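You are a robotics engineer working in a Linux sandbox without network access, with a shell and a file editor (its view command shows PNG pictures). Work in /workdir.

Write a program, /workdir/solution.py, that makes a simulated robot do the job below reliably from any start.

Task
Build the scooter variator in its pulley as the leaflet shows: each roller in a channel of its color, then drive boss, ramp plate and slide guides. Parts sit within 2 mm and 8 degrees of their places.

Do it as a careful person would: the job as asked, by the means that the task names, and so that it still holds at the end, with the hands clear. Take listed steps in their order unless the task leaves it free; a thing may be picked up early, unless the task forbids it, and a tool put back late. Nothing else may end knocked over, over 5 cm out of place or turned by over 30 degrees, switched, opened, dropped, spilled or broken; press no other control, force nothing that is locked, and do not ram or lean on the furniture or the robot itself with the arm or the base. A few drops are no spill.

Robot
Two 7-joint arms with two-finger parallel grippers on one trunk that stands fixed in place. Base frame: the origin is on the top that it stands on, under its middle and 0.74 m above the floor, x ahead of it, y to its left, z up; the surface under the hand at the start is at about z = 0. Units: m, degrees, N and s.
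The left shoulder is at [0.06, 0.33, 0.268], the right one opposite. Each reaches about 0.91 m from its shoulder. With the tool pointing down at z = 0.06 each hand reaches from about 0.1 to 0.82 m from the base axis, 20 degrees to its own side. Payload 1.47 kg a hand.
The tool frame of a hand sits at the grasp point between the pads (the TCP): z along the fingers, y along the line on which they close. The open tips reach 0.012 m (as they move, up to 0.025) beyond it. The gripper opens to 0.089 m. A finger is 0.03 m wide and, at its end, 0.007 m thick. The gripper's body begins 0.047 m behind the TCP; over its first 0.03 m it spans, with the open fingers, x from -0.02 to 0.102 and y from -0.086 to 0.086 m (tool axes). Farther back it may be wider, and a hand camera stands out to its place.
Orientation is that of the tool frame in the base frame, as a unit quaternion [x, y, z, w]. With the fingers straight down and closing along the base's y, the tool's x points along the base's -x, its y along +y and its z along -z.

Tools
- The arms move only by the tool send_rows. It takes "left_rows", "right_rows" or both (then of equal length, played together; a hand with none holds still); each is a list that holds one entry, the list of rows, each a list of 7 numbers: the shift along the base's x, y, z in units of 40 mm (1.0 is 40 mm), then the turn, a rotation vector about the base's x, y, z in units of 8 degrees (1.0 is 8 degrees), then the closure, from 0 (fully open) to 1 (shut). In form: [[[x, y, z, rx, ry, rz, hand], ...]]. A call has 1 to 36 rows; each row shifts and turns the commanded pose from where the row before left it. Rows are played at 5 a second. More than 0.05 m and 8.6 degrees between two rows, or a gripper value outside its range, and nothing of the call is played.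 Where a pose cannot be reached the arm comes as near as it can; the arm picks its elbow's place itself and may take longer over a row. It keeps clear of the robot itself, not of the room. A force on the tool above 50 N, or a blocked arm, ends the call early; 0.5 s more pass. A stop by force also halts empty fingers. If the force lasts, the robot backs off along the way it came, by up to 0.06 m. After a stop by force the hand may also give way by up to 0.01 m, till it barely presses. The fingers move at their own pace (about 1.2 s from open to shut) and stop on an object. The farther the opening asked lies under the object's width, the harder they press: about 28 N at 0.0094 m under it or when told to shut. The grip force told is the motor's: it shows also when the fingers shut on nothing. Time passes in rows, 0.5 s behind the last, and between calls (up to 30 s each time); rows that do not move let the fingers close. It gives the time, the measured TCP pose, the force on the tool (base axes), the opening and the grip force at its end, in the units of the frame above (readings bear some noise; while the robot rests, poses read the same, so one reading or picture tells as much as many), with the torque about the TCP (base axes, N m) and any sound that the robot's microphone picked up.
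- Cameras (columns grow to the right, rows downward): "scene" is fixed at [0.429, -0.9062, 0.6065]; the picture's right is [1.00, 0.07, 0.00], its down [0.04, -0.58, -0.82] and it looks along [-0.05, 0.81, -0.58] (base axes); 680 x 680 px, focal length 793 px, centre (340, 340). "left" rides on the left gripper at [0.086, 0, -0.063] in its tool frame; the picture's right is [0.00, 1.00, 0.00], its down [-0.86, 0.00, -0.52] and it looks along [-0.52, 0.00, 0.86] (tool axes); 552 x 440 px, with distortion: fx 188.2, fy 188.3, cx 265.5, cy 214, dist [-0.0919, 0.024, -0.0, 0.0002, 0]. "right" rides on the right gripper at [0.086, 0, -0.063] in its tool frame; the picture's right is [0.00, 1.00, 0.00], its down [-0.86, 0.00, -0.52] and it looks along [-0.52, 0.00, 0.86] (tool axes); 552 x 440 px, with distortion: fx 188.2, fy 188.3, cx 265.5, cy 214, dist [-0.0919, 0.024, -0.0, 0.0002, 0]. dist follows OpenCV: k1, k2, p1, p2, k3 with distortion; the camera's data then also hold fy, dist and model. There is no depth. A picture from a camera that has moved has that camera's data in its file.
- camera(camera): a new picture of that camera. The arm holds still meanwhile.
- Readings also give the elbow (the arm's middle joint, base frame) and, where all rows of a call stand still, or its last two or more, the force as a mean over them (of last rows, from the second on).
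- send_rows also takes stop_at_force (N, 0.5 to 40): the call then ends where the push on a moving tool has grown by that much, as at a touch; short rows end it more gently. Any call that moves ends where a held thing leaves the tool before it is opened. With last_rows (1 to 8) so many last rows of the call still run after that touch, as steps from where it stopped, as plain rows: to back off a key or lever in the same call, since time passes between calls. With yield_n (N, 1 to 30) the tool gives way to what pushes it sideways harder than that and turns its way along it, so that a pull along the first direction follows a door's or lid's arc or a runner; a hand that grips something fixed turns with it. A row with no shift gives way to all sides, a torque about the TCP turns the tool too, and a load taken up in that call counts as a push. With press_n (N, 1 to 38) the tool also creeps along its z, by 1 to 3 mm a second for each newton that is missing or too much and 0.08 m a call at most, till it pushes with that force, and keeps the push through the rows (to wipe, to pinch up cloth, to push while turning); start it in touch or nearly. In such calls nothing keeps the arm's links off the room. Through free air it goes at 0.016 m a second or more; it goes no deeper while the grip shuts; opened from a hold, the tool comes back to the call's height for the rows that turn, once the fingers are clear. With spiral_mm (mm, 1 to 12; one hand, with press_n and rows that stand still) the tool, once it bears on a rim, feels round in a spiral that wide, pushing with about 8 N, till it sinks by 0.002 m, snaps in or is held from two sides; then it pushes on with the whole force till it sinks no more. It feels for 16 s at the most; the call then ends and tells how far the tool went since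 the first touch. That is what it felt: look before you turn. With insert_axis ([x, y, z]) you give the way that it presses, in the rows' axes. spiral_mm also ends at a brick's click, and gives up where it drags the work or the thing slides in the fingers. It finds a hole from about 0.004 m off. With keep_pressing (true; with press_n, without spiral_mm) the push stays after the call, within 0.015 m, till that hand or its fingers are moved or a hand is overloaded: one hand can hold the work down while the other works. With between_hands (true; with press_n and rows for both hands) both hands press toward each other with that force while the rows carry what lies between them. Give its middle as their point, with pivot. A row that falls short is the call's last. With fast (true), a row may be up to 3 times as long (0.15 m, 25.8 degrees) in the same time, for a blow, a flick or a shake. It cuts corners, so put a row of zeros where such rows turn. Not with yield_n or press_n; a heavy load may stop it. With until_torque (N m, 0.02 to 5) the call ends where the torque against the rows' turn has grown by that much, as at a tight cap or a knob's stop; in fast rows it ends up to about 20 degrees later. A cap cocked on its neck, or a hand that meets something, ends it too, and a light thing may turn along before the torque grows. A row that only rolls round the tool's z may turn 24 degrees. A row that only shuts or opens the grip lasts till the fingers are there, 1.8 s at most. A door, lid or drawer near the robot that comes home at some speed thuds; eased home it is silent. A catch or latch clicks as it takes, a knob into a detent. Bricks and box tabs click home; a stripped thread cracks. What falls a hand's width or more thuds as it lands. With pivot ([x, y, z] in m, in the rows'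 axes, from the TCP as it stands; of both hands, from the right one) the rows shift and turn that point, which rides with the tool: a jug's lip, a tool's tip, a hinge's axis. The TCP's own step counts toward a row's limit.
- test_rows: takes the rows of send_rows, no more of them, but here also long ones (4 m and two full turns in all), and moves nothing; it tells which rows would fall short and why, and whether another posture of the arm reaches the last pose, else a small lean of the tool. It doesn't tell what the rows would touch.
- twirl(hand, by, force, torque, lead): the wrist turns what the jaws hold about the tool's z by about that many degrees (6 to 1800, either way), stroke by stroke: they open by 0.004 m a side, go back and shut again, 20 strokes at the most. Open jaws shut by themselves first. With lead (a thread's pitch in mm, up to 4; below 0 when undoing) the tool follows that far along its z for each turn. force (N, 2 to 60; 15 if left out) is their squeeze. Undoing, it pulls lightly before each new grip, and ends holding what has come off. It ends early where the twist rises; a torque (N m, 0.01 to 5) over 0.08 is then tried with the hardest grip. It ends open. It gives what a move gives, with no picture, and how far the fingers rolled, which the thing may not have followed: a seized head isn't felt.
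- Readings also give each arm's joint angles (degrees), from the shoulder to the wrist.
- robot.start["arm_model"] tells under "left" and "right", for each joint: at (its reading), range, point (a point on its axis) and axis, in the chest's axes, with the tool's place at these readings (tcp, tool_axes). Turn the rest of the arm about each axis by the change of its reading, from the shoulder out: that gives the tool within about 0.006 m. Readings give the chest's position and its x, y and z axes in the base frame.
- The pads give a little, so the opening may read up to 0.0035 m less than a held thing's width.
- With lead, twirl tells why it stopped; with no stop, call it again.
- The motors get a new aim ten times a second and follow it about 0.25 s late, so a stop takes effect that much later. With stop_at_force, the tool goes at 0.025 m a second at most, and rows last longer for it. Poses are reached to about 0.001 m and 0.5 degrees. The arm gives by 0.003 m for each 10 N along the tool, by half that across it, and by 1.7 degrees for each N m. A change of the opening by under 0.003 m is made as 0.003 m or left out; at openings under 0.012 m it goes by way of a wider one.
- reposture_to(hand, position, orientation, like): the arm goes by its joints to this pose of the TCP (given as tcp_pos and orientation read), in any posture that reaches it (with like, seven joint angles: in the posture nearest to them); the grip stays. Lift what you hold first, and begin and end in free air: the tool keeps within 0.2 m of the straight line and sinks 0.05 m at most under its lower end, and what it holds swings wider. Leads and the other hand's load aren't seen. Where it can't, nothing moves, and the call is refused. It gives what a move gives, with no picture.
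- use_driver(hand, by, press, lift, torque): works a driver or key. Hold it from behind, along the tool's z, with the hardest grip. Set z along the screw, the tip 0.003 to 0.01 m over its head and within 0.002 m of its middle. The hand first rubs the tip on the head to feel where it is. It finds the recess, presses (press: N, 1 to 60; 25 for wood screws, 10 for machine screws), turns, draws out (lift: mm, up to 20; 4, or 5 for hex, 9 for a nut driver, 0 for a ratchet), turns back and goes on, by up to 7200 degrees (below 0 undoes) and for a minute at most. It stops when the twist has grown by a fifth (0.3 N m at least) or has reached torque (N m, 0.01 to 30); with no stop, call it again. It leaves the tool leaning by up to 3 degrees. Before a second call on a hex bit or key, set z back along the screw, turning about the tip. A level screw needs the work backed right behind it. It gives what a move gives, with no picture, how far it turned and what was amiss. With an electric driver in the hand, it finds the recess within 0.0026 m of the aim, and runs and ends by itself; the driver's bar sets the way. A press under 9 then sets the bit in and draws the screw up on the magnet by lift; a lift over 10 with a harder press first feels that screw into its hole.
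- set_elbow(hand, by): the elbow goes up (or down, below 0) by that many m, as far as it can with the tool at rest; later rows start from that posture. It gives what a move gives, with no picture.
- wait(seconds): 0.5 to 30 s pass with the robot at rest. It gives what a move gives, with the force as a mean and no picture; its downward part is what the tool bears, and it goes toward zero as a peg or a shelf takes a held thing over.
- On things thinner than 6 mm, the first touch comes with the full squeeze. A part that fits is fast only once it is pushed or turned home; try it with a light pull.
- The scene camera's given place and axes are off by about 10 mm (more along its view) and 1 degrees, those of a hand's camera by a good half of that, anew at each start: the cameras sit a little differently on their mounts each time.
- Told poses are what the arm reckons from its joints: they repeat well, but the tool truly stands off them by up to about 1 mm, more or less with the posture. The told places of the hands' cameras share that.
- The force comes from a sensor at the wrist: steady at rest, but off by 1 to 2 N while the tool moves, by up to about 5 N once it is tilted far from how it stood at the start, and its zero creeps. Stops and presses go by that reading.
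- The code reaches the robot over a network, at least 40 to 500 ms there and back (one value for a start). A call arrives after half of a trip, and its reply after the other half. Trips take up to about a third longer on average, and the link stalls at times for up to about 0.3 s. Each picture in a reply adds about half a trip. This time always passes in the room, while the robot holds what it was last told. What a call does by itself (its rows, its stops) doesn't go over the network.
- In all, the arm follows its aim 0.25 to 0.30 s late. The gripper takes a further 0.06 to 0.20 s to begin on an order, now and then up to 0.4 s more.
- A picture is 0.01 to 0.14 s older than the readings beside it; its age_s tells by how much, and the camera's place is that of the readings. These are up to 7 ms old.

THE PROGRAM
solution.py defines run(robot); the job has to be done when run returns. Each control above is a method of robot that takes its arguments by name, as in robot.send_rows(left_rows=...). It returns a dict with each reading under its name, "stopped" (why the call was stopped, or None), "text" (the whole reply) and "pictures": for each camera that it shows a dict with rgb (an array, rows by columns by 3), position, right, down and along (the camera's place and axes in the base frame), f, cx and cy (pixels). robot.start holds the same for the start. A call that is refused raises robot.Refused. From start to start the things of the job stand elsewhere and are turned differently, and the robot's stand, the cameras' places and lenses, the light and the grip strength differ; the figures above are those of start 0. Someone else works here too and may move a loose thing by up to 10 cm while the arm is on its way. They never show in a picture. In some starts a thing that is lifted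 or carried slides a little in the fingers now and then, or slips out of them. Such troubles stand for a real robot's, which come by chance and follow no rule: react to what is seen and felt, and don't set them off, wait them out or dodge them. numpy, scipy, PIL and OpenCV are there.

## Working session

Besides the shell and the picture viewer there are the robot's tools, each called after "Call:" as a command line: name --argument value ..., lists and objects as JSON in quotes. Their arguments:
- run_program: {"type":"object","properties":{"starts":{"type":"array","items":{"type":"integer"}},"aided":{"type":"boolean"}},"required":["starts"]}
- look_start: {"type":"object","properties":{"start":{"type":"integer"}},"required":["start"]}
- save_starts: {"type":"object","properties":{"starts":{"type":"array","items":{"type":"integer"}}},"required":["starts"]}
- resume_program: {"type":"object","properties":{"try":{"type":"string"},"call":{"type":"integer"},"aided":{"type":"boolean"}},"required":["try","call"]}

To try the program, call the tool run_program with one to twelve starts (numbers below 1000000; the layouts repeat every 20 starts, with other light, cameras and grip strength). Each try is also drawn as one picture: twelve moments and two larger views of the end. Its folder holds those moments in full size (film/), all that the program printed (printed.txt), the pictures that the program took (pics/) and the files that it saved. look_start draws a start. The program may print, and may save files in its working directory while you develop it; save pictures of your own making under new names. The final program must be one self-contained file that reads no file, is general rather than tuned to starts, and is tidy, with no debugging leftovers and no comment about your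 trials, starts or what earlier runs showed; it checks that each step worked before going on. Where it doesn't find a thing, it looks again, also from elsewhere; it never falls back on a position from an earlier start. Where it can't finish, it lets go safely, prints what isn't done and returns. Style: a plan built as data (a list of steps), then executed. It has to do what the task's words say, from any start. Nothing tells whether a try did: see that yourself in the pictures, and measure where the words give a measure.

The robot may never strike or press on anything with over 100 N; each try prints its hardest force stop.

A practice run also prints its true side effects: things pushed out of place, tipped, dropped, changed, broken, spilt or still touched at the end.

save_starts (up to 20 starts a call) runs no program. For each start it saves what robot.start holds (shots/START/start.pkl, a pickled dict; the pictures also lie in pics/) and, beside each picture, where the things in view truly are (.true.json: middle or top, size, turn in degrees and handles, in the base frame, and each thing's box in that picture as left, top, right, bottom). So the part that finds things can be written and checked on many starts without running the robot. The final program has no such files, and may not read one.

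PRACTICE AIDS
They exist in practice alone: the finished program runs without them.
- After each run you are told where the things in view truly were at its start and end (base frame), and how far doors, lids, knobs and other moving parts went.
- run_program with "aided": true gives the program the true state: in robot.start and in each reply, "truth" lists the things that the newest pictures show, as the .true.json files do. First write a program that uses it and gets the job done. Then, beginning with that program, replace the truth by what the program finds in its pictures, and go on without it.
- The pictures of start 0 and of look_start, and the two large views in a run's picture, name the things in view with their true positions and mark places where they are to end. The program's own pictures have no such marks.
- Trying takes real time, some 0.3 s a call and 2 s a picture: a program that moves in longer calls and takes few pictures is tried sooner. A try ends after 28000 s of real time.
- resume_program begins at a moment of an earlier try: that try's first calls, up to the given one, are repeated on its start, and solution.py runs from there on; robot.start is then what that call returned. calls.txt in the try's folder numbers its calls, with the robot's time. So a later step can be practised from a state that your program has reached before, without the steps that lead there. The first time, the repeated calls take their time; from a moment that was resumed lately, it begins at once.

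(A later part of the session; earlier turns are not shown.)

View /tmp/verify_084.png

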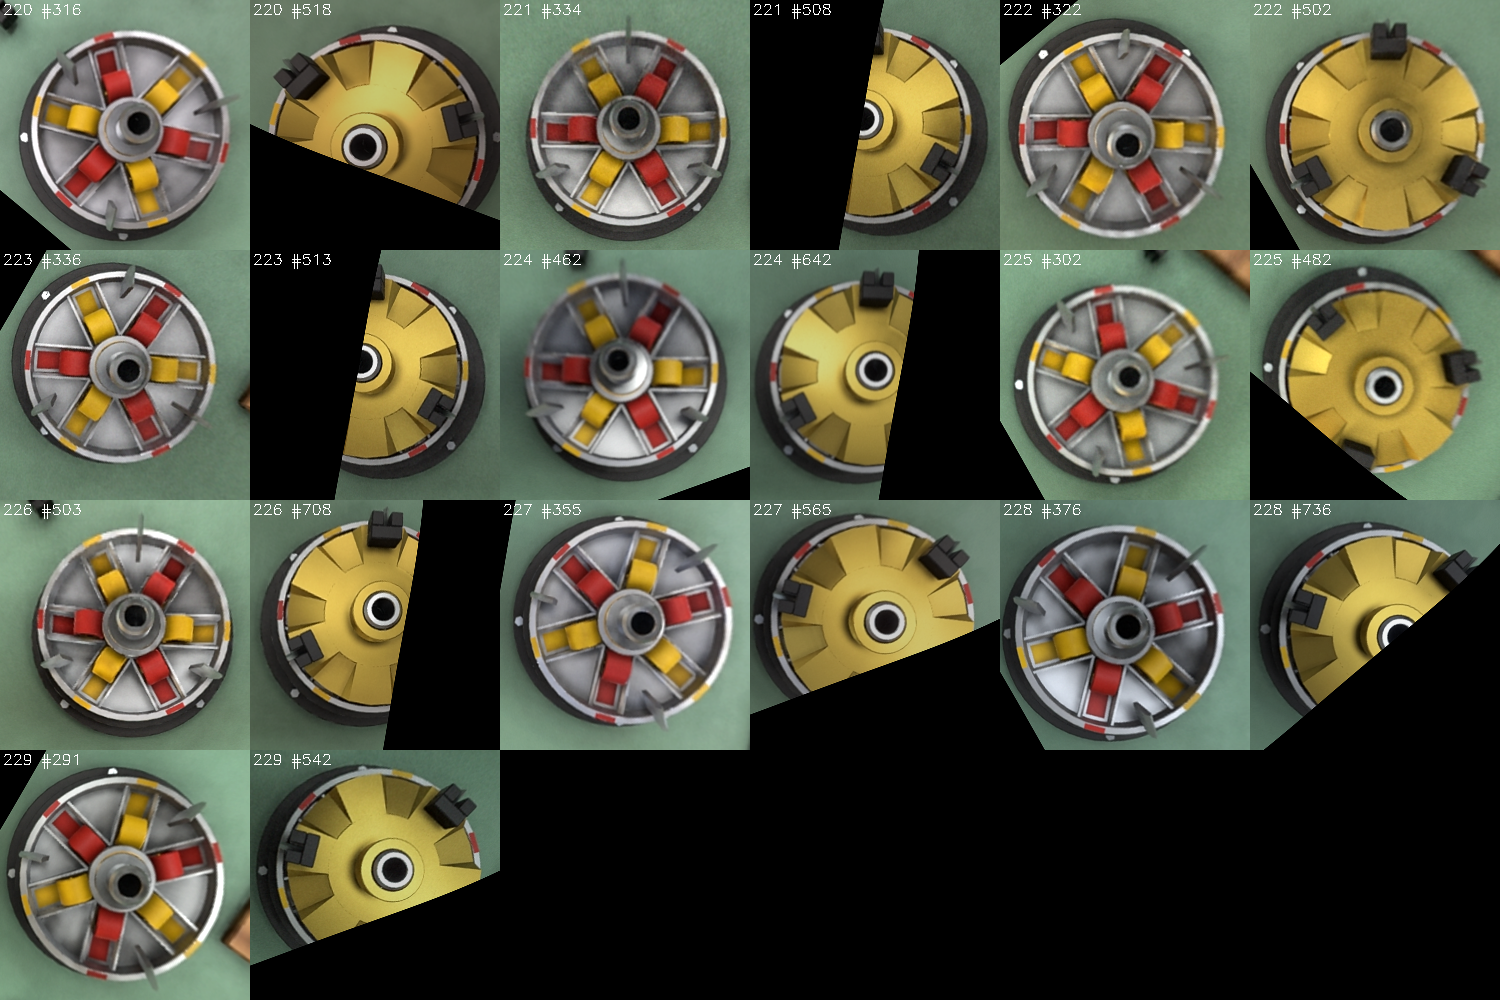

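```bash
cd /workdir && for s in 220 224 226 227 228; do echo "== $s"; cat runs/084_start$s/printed.txt | head -40; done; ls runs/084_start226
```

```text
== 220
ramp plate: the ramp plate slipped out of the fingers
The variator is built.
== 224
yellow roller at 180 degrees: the yellow roller slipped out of the fingers
yellow roller at 300 degrees: the yellow roller slipped out of the fingers
The variator is built.
== 226
yellow roller at 180 degrees: the yellow roller slipped out of the fingers
yellow roller at 180 degrees: the yellow roller slipped out of the fingers
yellow roller at 300 degrees: the yellow roller slipped out of the fingers
The variator is built.
== 227
yellow roller at 180 degrees: the yellow roller slipped out of the fingers
yellow roller at 180 degrees: the yellow roller slipped out of the fingers
slide guide at 150 degrees: the slide guide is not where it was seen
The variator is built.
== 228
red roller at 0 degrees: the red roller has moved
The variator is built.
calls.txt
film
film.png
pics
printed.txt
solution.py
```

Call:
run_program --starts '[230,231,232,233,234,235,236,237,238,239]'

```text
start 230: the program ran to its end; ended at 636 s after 451 calls; force stops 0; side effects: none; picture: runs/085_start230/film.png
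truly, at the start (base frame, m): red roller middle [0.316, 0.417, 0.02], turned -106.0 degrees; yellow roller middle [0.302, 0.367, 0.02], turned -106.0 degrees; red roller middle [0.287, 0.317, 0.02], turned -106.0 degrees; yellow roller middle [0.368, 0.402, 0.02], turned -106.0 degrees; red roller middle [0.354, 0.352, 0.02], turned -106.0 degrees; yellow roller middle [0.339, 0.302, 0.02], turned -106.0 degrees; drive boss middle [0.421, 0.181, 0.025], turned 178.0 degrees; ramp plate middle [0.385, -0.177, 0.01], turned 11.0 degrees; slide guide middle [0.398, 0.047, 0.008], turned -16.0 degrees; slide guide middle [0.162, -0.129, 0.008], turned -151.0 degrees; slide guide middle [0.313, 0.028, 0.008], turned -66.0 degrees; leaflet middle [0.617, 0.094, 0.133], turned -89.0 degrees; roller rest middle [0.327, 0.359, 0.007], turned -106.0 degrees; variator pulley middle [0.305, 0.15, 0.035], turned -90.0 degrees
truly, at the end (base frame, m): drive boss middle [0.305, 0.15, 0.041], turned 149.0 degrees; ramp plate middle [0.305, 0.15, 0.055], turned 31.0 degrees; slide guide middle [0.258, 0.149, 0.056], turned -179.0 degrees; slide guide middle [0.328, 0.11, 0.056], turned -59.0 degrees; slide guide middle [0.327, 0.19, 0.056], turned 61.0 degrees
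The variator is built.

start 231: the program ran to its end; ended at 866 s after 538 calls; force stops 0; side effects: none; picture: runs/085_start231/film.png
truly, at the start (base frame, m): red roller middle [0.252, 0.398, 0.02], turned -63.0 degrees; yellow roller middle [0.276, 0.352, 0.02], turned -63.0 degrees; red roller middle [0.299, 0.305, 0.02], turned -63.0 degrees; yellow roller middle [0.3, 0.423, 0.02], turned -63.0 degrees; red roller middle [0.324, 0.376, 0.02], turned -63.0 degrees; yellow roller middle [0.347, 0.33, 0.02], turned -63.0 degrees; drive boss middle [0.099, -0.034, 0.025], turned -3.0 degrees; ramp plate middle [0.307, -0.106, 0.01], turned -23.0 degrees; slide guide middle [0.169, 0.038, 0.008], turned 47.0 degrees; slide guide middle [0.343, 0.112, 0.008], turned -127.0 degrees; leaflet middle [0.505, 0.05, 0.133], turned -88.0 degrees; roller rest middle [0.3, 0.363, 0.007], turned -63.0 degrees; variator pulley middle [0.205, 0.15, 0.035], turned -90.0 degrees
truly, at the end (base frame, m): drive boss middle [0.205, 0.149, 0.041], turned 26.0 degrees; ramp plate middle [0.204, 0.149, 0.055], turned 30.0 degrees; slide guide middle [0.228, 0.189, 0.056], turned 60.0 degrees; slide guide middle [0.227, 0.11, 0.056], turned -61.0 degrees; slide guide middle [0.159, 0.149, 0.056], turned 179.0 degrees
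The variator is built.

start 232: the program ran to its end; ended at 833 s after 513 calls; force stops 0; side effects: none; picture: runs/085_start232/film.png
truly, at the start (base frame, m): red roller middle [0.326, 0.402, 0.02], turned -104.0 degrees; yellow roller middle [0.314, 0.351, 0.02], turned -104.0 degrees; red roller middle [0.302, 0.301, 0.02], turned -104.0 degrees; yellow roller middle [0.379, 0.389, 0.02], turned -104.0 degrees; red roller middle [0.367, 0.339, 0.02], turned -104.0 degrees; yellow roller middle [0.354, 0.288, 0.02], turned -104.0 degrees; drive boss middle [0.133, 0.14, 0.025], turned -92.0 degrees; ramp plate middle [0.334, -0.219, 0.01], turned 81.0 degrees; slide guide middle [0.22, -0.129, 0.008], turned 152.0 degrees; slide guide middle [0.393, 0.006, 0.008], turned 150.0 degrees; slide guide middle [0.352, -0.12, 0.008], turned 85.0 degrees; roller rest middle [0.34, 0.344, 0.007], turned -104.0 degrees; leaflet middle [0.592, 0.076, 0.133], turned -83.0 degrees; variator pulley middle [0.255, 0.1, 0.035], turned -90.0 degrees
truly, at the end (base frame, m): red roller middle [0.253, 0.071, 0.036], turned 85.0 degrees; yellow roller middle [0.23, 0.087, 0.036], turned -155.0 degrees; red roller middle [0.282, 0.112, 0.036], turned -155.0 degrees; yellow roller middle [0.258, 0.128, 0.036], turned -95.0 degrees; red roller middle [0.232, 0.116, 0.036], turned 145.0 degrees; yellow roller middle [0.279, 0.083, 0.036], turned 145.0 degrees; drive boss middle [0.255, 0.1, 0.041], turned -97.0 degrees; ramp plate middle [0.255, 0.099, 0.055], turned 145.0 degrees; slide guide middle [0.21, 0.104, 0.056], turned 175.0 degrees; slide guide middle [0.275, 0.057, 0.056], turned -64.0 degrees; slide guide middle [0.282, 0.137,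 0.056], turned 55.0 degrees
ramp plate: the ramp plate slipped out of the fingers
The variator is built.

start 233: the program ran to its end; ended at 785 s after 548 calls; force stops 0; side effects: none; picture: runs/085_start233/film.png
truly, at the start (base frame, m): red roller middle [0.072, -0.144, 0.02], turned -53.0 degrees; yellow roller middle [0.104, -0.185, 0.02], turned -53.0 degrees; red roller middle [0.135, -0.226, 0.02], turned -53.0 degrees; yellow roller middle [0.115, -0.111, 0.02], turned -53.0 degrees; red roller middle [0.147, -0.152, 0.02], turned -53.0 degrees; yellow roller middle [0.178, -0.194, 0.02], turned -53.0 degrees; drive boss middle [0.526, -0.246, 0.025], turned -26.0 degrees; ramp plate middle [0.522, -0.407, 0.01], turned -7.0 degrees; slide guide middle [0.489, -0.522, 0.008], turned -81.0 degrees; slide guide middle [0.275, -0.449, 0.008], turned 172.0 degrees; slide guide middle [0.328, -0.574, 0.008], turned -160.0 degrees; leaflet middle [0.614, -0.107, 0.133], turned -50.0 degrees; variator pulley middle [0.357, -0.279, 0.035], turned -45.0 degrees; roller rest middle [0.126, -0.169, 0.007], turned -53.0 degrees
truly, at the end (base frame, m): red roller middle [0.329, -0.283, 0.036], turned 9.0 degrees; yellow roller middle [0.34, -0.257, 0.036], turned -51.0 degrees; red roller middle [0.369, -0.252, 0.036], turned -111.0 degrees; yellow roller middle [0.348, -0.306, 0.036], turned -111.0 degrees; drive boss middle [0.358, -0.279, 0.041], turned -16.0 degrees; ramp plate middle [0.358, -0.279, 0.055], turned 69.0 degrees; slide guide middle [0.4, -0.296, 0.056], turned -22.0 degrees; slide guide middle [0.351, -0.234, 0.056], turned 99.0 degrees; slide guide middle [0.322, -0.308, 0.056], turned -142.0 degrees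; leaflet middle [0.614, -0.107, 0.133], turned -50.0 degrees
red roller at 240 degrees: the red roller slipped out of the fingers
The variator is built.

start 234: the program ran to its end; ended at 855 s after 516 calls; force stops 0; side effects: none; picture: runs/085_start234/film.png
truly, at the start (base frame, m): red roller middle [0.258, 0.365, 0.02], turned -92.0 degrees; yellow roller middle [0.256, 0.313, 0.02], turned -92.0 degrees; red roller middle [0.254, 0.261, 0.02], turned -92.0 degrees; yellow roller middle [0.312, 0.363, 0.02], turned -92.0 degrees; red roller middle [0.31, 0.311, 0.02], turned -92.0 degrees; yellow roller middle [0.308, 0.259, 0.02], turned -92.0 degrees; drive boss middle [0.381, 0.125, 0.025], turned -104.0 degrees; ramp plate middle [0.32, -0.097, 0.01], turned 93.0 degrees; slide guide middle [0.113, 0.084, 0.008], turned -56.0 degrees; slide guide middle [0.2, -0.214, 0.008], turned -42.0 degrees; leaflet middle [0.586, 0.082, 0.133], turned -94.0 degrees; roller rest middle [0.283, 0.312, 0.007], turned -92.0 degrees; variator pulley middle [0.255, 0.1, 0.035], turned -90.0 degrees
truly, at the end (base frame, m): drive boss middle [0.254, 0.099, 0.041], turned -104.0 degrees; ramp plate middle [0.254, 0.099, 0.055], turned 151.0 degrees; slide guide middle [0.277, 0.14, 0.056], turned 61.0 degrees; slide guide middle [0.277, 0.06, 0.056], turned -59.0 degrees; slide guide middle [0.208, 0.098, 0.056], turned 180.0 degrees
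The variator is built.

start 235: the program ran to its end; ended at 853 s after 519 calls; force stops 0; side effects: none; picture: runs/085_start235/film.png
truly, at the start (base frame, m): red roller middle [0.284, 0.355, 0.02], turned -61.0 degrees; yellow roller middle [0.31, 0.309, 0.02], turned -61.0 degrees; red roller middle [0.335, 0.264, 0.02], turned -61.0 degrees; yellow roller middle [0.332, 0.381, 0.02], turned -61.0 degrees; red roller middle [0.357, 0.336, 0.02], turned -61.0 degrees; yellow roller middle [0.383, 0.29, 0.02], turned -61.0 degrees; drive boss middle [0.149, -0.189, 0.025], turned -147.0 degrees; ramp plate middle [0.278, -0.038, 0.01], turned 109.0 degrees; slide guide middle [0.237, -0.145, 0.008], turned 89.0 degrees; slide guide middle [0.177, 0.032, 0.008], turned -179.0 degrees; slide guide middle [0.28, -0.149, 0.008], turned 108.0 degrees; leaflet middle [0.577, 0.092, 0.133], turned -90.0 degrees; roller rest middle [0.334, 0.322, 0.007], turned -61.0 degrees; variator pulley middle [0.255, 0.15, 0.035], turned -90.0 degrees; belt cleaner can middle [0.66, -0.4, 0.095], turned -76.0 degrees
truly, at the end (base frame, m): drive boss middle [0.255, 0.15, 0.041], turned -113.0 degrees; ramp plate middle [0.255, 0.15, 0.055], turned 154.0 degrees; slide guide middle [0.275, 0.191, 0.056], turned 64.0 degrees; slide guide middle [0.28, 0.112, 0.056], turned -55.0 degrees; slide guide middle [0.21, 0.147, 0.056], turned -177.0 degrees
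red roller at 120 degrees: the red roller has moved
The variator is built.

start 236: the program ran to its end; ended at 752 s after 525 calls; force stops 0; side effects: none; picture: runs/085_start236/film.png
truly, at the start (base frame, m): red roller middle [0.114, -0.082, 0.02], turned -66.0 degrees; yellow roller middle [0.136, -0.129, 0.02], turned -66.0 degrees; red roller middle [0.157, -0.177, 0.02], turned -66.0 degrees; yellow roller middle [0.164, -0.06, 0.02], turned -66.0 degrees; red roller middle [0.185, -0.107, 0.02], turned -66.0 degrees; yellow roller middle [0.206, -0.155, 0.02], turned -66.0 degrees; drive boss middle [0.488, -0.675, 0.025], turned -176.0 degrees; ramp plate middle [0.489, -0.41, 0.01], turned 128.0 degrees; slide guide middle [0.217, -0.38, 0.008], turned 33.0 degrees; slide guide middle [0.633, -0.332, 0.008], turned 172.0 degrees; slide guide middle [0.633, -0.465, 0.008], turned -128.0 degrees; leaflet middle [0.461, -0.1, 0.133], turned -48.0 degrees; variator pulley middle [0.357, -0.279, 0.035], turned -45.0 degrees; roller rest middle [0.161, -0.119, 0.007], turned -66.0 degrees
truly, at the end (base frame, m): red roller middle [0.329, -0.286, 0.036], turned 13.0 degrees; yellow roller middle [0.385, -0.273, 0.036], turned 14.0 degrees; red roller middle [0.377, -0.3, 0.036], turned -47.0 degrees; yellow roller middle [0.337, -0.259, 0.036], turned -47.0 degrees; red roller middle [0.366, -0.252, 0.036], turned -107.0 degrees; yellow roller middle [0.349, -0.307, 0.036], turned -108.0 degrees; drive boss middle [0.357, -0.279, 0.041], turned -133.0 degrees; ramp plate middle [0.357, -0.279, 0.055], turned -166.0 degrees; slide guide middle [0.323, -0.311, 0.056], turned -136.0 degrees; slide guide middle [0.401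, -0.292, 0.056], turned -17.0 degrees; slide guide middle [0.346, -0.234, 0.056], turned 104.0 degrees; leaflet middle [0.461, -0.1, 0.133], turned -48.0 degrees
The variator is built.

start 237: the program ran to its end; ended at 713 s after 504 calls; force stops 0; side effects: none; picture: runs/085_start237/film.png
truly, at the start (base frame, m): red roller middle [0.305, 0.338, 0.02], turned -103.0 degrees; yellow roller middle [0.294, 0.287, 0.02], turned -103.0 degrees; red roller middle [0.283, 0.237, 0.02], turned -103.0 degrees; yellow roller middle [0.358, 0.327, 0.02], turned -103.0 degrees; red roller middle [0.347, 0.276, 0.02], turned -103.0 degrees; yellow roller middle [0.335, 0.225, 0.02], turned -103.0 degrees; drive boss middle [0.108, -0.015, 0.025], turned -167.0 degrees; ramp plate middle [0.325, -0.235, 0.01], turned 173.0 degrees; slide guide middle [0.358, 0.128, 0.008], turned -71.0 degrees; slide guide middle [0.247, -0.086, 0.008], turned -92.0 degrees; slide guide middle [0.372, -0.14, 0.008], turned -138.0 degrees; leaflet middle [0.526, 0.033, 0.133], turned -92.0 degrees; roller rest middle [0.32, 0.281, 0.007], turned -103.0 degrees; variator pulley middle [0.205, 0.1, 0.035], turned -90.0 degrees
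truly, at the end (base frame, m): drive boss middle [0.205, 0.1, 0.041], turned -135.0 degrees; ramp plate middle [0.205, 0.101, 0.055], turned 151.0 degrees; slide guide middle [0.228, 0.062, 0.056], turned -59.0 degrees; slide guide middle [0.226, 0.141, 0.056], turned 61.0 degrees; slide guide middle [0.159, 0.099, 0.056], turned -178.0 degrees
yellow roller at 300 degrees: the yellow roller has moved
The variator is built.

start 238: the program ran to its end; ended at 798 s after 540 calls; force stops 0; side effects: none; picture: runs/085_start238/film.png
truly, at the start (base frame, m): red roller middle [0.257, 0.387, 0.02], turned -100.0 degrees; yellow roller middle [0.248, 0.336, 0.02], turned -100.0 degrees; red roller middle [0.24, 0.285, 0.02], turned -100.0 degrees; yellow roller middle [0.31, 0.378, 0.02], turned -100.0 degrees; red roller middle [0.302, 0.327, 0.02], turned -100.0 degrees; yellow roller middle [0.293, 0.275, 0.02], turned -100.0 degrees; drive boss middle [0.088, 0.147, 0.025], turned -54.0 degrees; ramp plate middle [0.147, -0.168, 0.01], turned 143.0 degrees; slide guide middle [0.128, -0.021, 0.008], turned -84.0 degrees; slide guide middle [0.327, -0.091, 0.008], turned 155.0 degrees; slide guide middle [0.354, -0.027, 0.008], turned -171.0 degrees; leaflet middle [0.517, -0.001, 0.133], turned -84.0 degrees; roller rest middle [0.275, 0.331, 0.007], turned -100.0 degrees; variator pulley middle [0.205, 0.1, 0.035], turned -90.0 degrees
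truly, at the end (base frame, m): drive boss middle [0.205, 0.1, 0.041], turned -56.0 degrees; ramp plate middle [0.205, 0.1, 0.055], turned 148.0 degrees; slide guide middle [0.226, 0.06, 0.056], turned -62.0 degrees; slide guide middle [0.229, 0.139, 0.056], turned 58.0 degrees; slide guide middle [0.159, 0.102, 0.056], turned 178.0 degrees
The variator is built.

start 239: the program ran to its end; ended at 853 s after 554 calls; force stops 0; side effects: none; picture: runs/085_start239/film.png
truly, at the start (base frame, m): red roller middle [0.552, 0.34, 0.02], turned -159.0 degrees; yellow roller middle [0.503, 0.322, 0.02], turned -159.0 degrees; red roller middle [0.455, 0.303, 0.02], turned -159.0 degrees; yellow roller middle [0.571, 0.29, 0.02], turned -159.0 degrees; red roller middle [0.523, 0.271, 0.02], turned -159.0 degrees; yellow roller middle [0.474, 0.253, 0.02], turned -159.0 degrees; drive boss middle [0.243, -0.056, 0.025], turned 83.0 degrees; ramp plate middle [0.248, 0.099, 0.01], turned 37.0 degrees; slide guide middle [0.044, 0.11, 0.008], turned 164.0 degrees; slide guide middle [0.422, 0.11, 0.008], turned 81.0 degrees; slide guide middle [0.148, -0.014, 0.008], turned 168.0 degrees; leaflet middle [0.64, 0.069, 0.133], turned -136.0 degrees; roller rest middle [0.512, 0.296, 0.007], turned -159.0 degrees; variator pulley middle [0.357, 0.209, 0.035], turned -135.0 degrees
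truly, at the end (base frame, m): drive boss middle [0.357, 0.209, 0.041], turned 129.0 degrees; ramp plate middle [0.356, 0.209, 0.055], turned 104.0 degrees; slide guide middle [0.401, 0.22, 0.056], turned 12.0 degrees; slide guide middle [0.325, 0.242, 0.056], turned 135.0 degrees; slide guide middle [0.344, 0.164, 0.056], turned -106.0 degrees
red roller at 0 degrees: the red roller slipped out of the fingers
drive boss: the drive boss has moved
The variator is built.
```

```bash
cd /workdir && python3 dev/verify.py 085 12,0.255,0.1 13,0.357,-0.279 14,0.255,0.1 15,0.255,0.15 16,0.357,-0.279 17,0.205,0.1 18,0.205,0.1 19,0.357,0.209
```

```text
(no output)
```

View /tmp/verify_085.png

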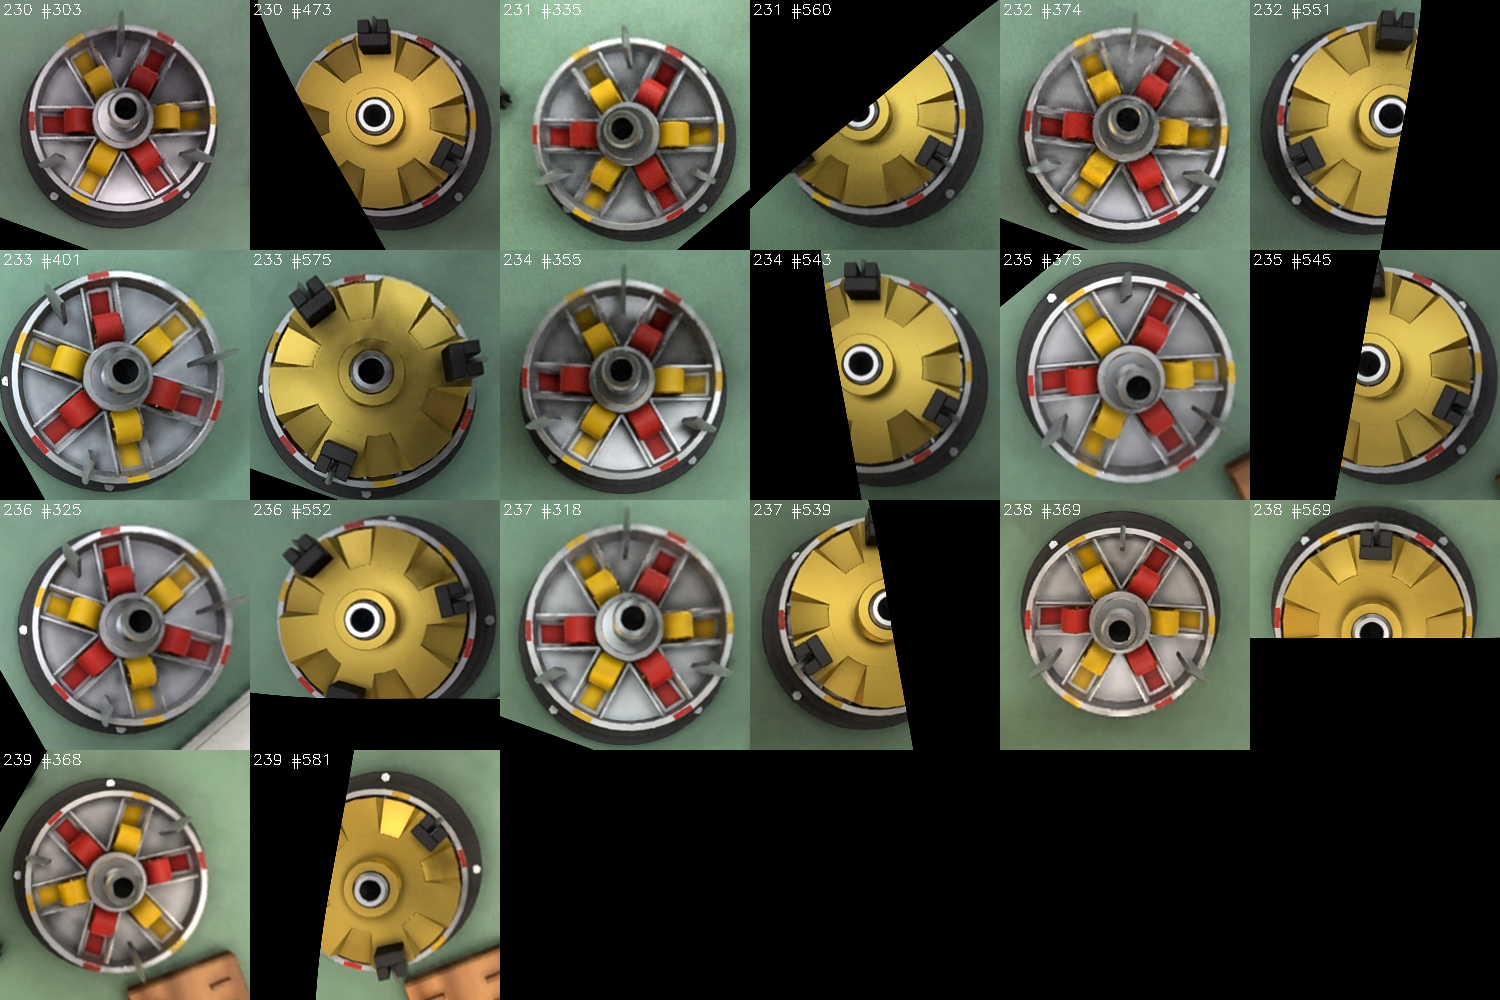

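```bash
cd /workdir && cmp solution.py dev/final_084.py && cmp solution.py runs/085_start239/solution.py && echo same; grep -nE "open\(|pickle|json|truth|dbg|imwrite|\.save\(|imread|start [0-9]|trial|earlier run|TODO" solution.py; grep -n "^import\|^from" solution.py; grep -n "print(" solution.py; python3 -m pyflakes solution.py 2>&1 | head; sed -n 1,30p solution.py; tail -90 solution.py; cat runs/08[45]_start*/printed.txt | grep -c slipped; grep -l slipped runs/08[45]_start*/printed.txt; grep -hE "moved|not where" runs/08[45]_start*/printed.txt
```

```text
same
365:    """A freedom for fit_shape: (trial step, likely size in steps)."""
385:            trials = [[nudged(start, (moved + way * unit) @ steps, pivot) for way in (1, -1)]
390:                ends = [[window.drawing(window.labels(trial), shades, sigma) for trial in pair] for pair in trials]
6:import itertools
7:from collections import Counter
8:from contextlib import suppress
9:from copy import copy
10:from dataclasses import dataclass, field, replace
11:from functools import cached_property
13:import cv2
14:import numpy as np
15:from scipy.ndimage import map_coordinates
16:from scipy.optimize import least_squares
17:from scipy.spatial.distance import cdist
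18:from scipy.spatial.transform import Rotation
2034:            print(f"{step}: {trouble}")
2044:        print("Giving up:", trouble)
2050:    print("Not done: " + ", ".join(missing) if missing else "The variator is built.")
python3.13: No module named pyflakes
"""Builds the scooter variator: rollers, drive boss, ramp plate, slide guides.

The hand cameras find every part by fitting its shape to the pictures; the pulley's colour
marks calibrate them. Lengths are in metres, angles in degrees, all in the base frame.
"""
import itertools
from collections import Counter
from contextlib import suppress
from copy import copy
from dataclasses import dataclass, field, replace
from functools import cached_property

import cv2
import numpy as np
from scipy.ndimage import map_coordinates
from scipy.optimize import least_squares
from scipy.spatial.distance import cdist
from scipy.spatial.transform import Rotation

MM = 0.001
UP = np.array([0.0, 0.0, 1.0])
HANDS = ("left", "right")


class Failed(Exception):
    """A step could not be carried out."""


class NoWay(Failed):
    """A hand cannot get where it should."""
        if strays:
            return self.clear_away(step, min(strays, key=lambda part: len(part.refused)))
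        choice = self.choose(step, self.promising(step.kind))
        if not choice:
            self.touched = True
            self.search(step.kind)
            for part in sorted(self.promising(step.kind), key=lambda part: part.doubt)[:1]:
                self.room.open_up(part.position, part.kind.radius)
            choice = self.choose(step, [part for part in self.parts if part.kind is step.kind])
        if not choice:
            raise Failed(f"no {step.kind.name} is in reach")
        part, hand, direct = choice
        part.refused.append((hand.side, direct))
        self.take_over(hand)
        from_above = self.examine(hand, part)
        part.refused.pop()
        choice = self.choose(step, [part])
        if not choice:
            part.refused.append((hand.side, direct))
            raise Failed(f"the {step.kind.name} cannot be grasped")
        if choice[1] is hand:
            part.refused.append((hand.side, choice[2]))
            self.pick(hand, step, part, choice[2], from_above)
            self.touched |= choice[2]
            self.seat(hand, step) if choice[2] else self.set_down(hand, step)

    def free_hand(self, step):
        """Empties the working hand, lifts it clear, and looks what has become of its part."""
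        hand, place = self.hand, self.hand.pose[:3]
        with suppress(Failed):
            hand.move(hand.aloft(hand.pose), step=0.01)
            if hand.load:
                self.set_down(hand, step)
        self.withdraw()
        hand.set_opening(FULL_OPENING)
        with suppress(NoWay):
            self.note(self.look_at(hand, place, [0.03], height=0.16))

    def settle(self, step):
        """Follows every try, so that the next starts with an empty hand and the work checked."""
        if self.hand and self.hand.closure > 0:
            self.touched = True
            self.free_hand(step)
        for hand in [self.hand, self.hand, self.other(self.hand)] * self.touched:
            with suppress(Failed):
                self.take_over(hand)
                self.review(step)
                self.touched = False
                return
        if self.touched:
            raise Failed("the work cannot be checked")

    def withdraw(self):
        """Leaves what the hand still holds right below it, and lifts the hand clear."""
        hand = self.hand
        if hand.load:
            hand.load = None
            hand.feel_to(hand.pose * [1, 1, 0, 1, 1], 4)
            self.let_go(hand, 0.012)
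        hand.move(hand.aloft(hand.pose, CLEAR_Z), step=0.01)


def execute(shop, plan):
    """Works through the plan, in its order but for parts that are alike, till all is seen to be done."""
    tries = Counter()
    while waiting := [step for step in plan if step not in shop.done]:
        step = min((step for step in waiting if step.kind is waiting[0].kind), key=lambda step: tries[step] // 3)
        if tries[step] >= TRIES_PER_STEP:
            raise Failed(f"the {step} has failed {tries[step]} times")
        tries[step] += 1
        try:
            shop.attempt(step)
        except (Failed, ValueError) as trouble:     # a fit with too little to go on raises ValueError
            print(f"{step}: {trouble}")
        shop.settle(step)


def run(robot):
    shop = Workshop(robot)
    try:
        shop.look_round()
        execute(shop, PLAN)
    except (Failed, ValueError, robot.Refused) as trouble:
        print("Giving up:", trouble)
    if shop.hand:
        shop.withdraw()
        with suppress(Failed):
            shop.park(shop.hand)
    missing = [str(step) for step in PLAN if step not in shop.done]
    print("Not done: " + ", ".join(missing) if missing else "The variator is built.")
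11
runs/084_start220/printed.txt
runs/084_start224/printed.txt
runs/084_start226/printed.txt
runs/084_start227/printed.txt
runs/085_start232/printed.txt
runs/085_start233/printed.txt
runs/085_start239/printed.txt
slide guide at 150 degrees: the slide guide is not where it was seen
red roller at 0 degrees: the red roller has moved
red roller at 120 degrees: the red roller has moved
yellow roller at 300 degrees: the yellow roller has moved
drive boss: the drive boss has moved
```

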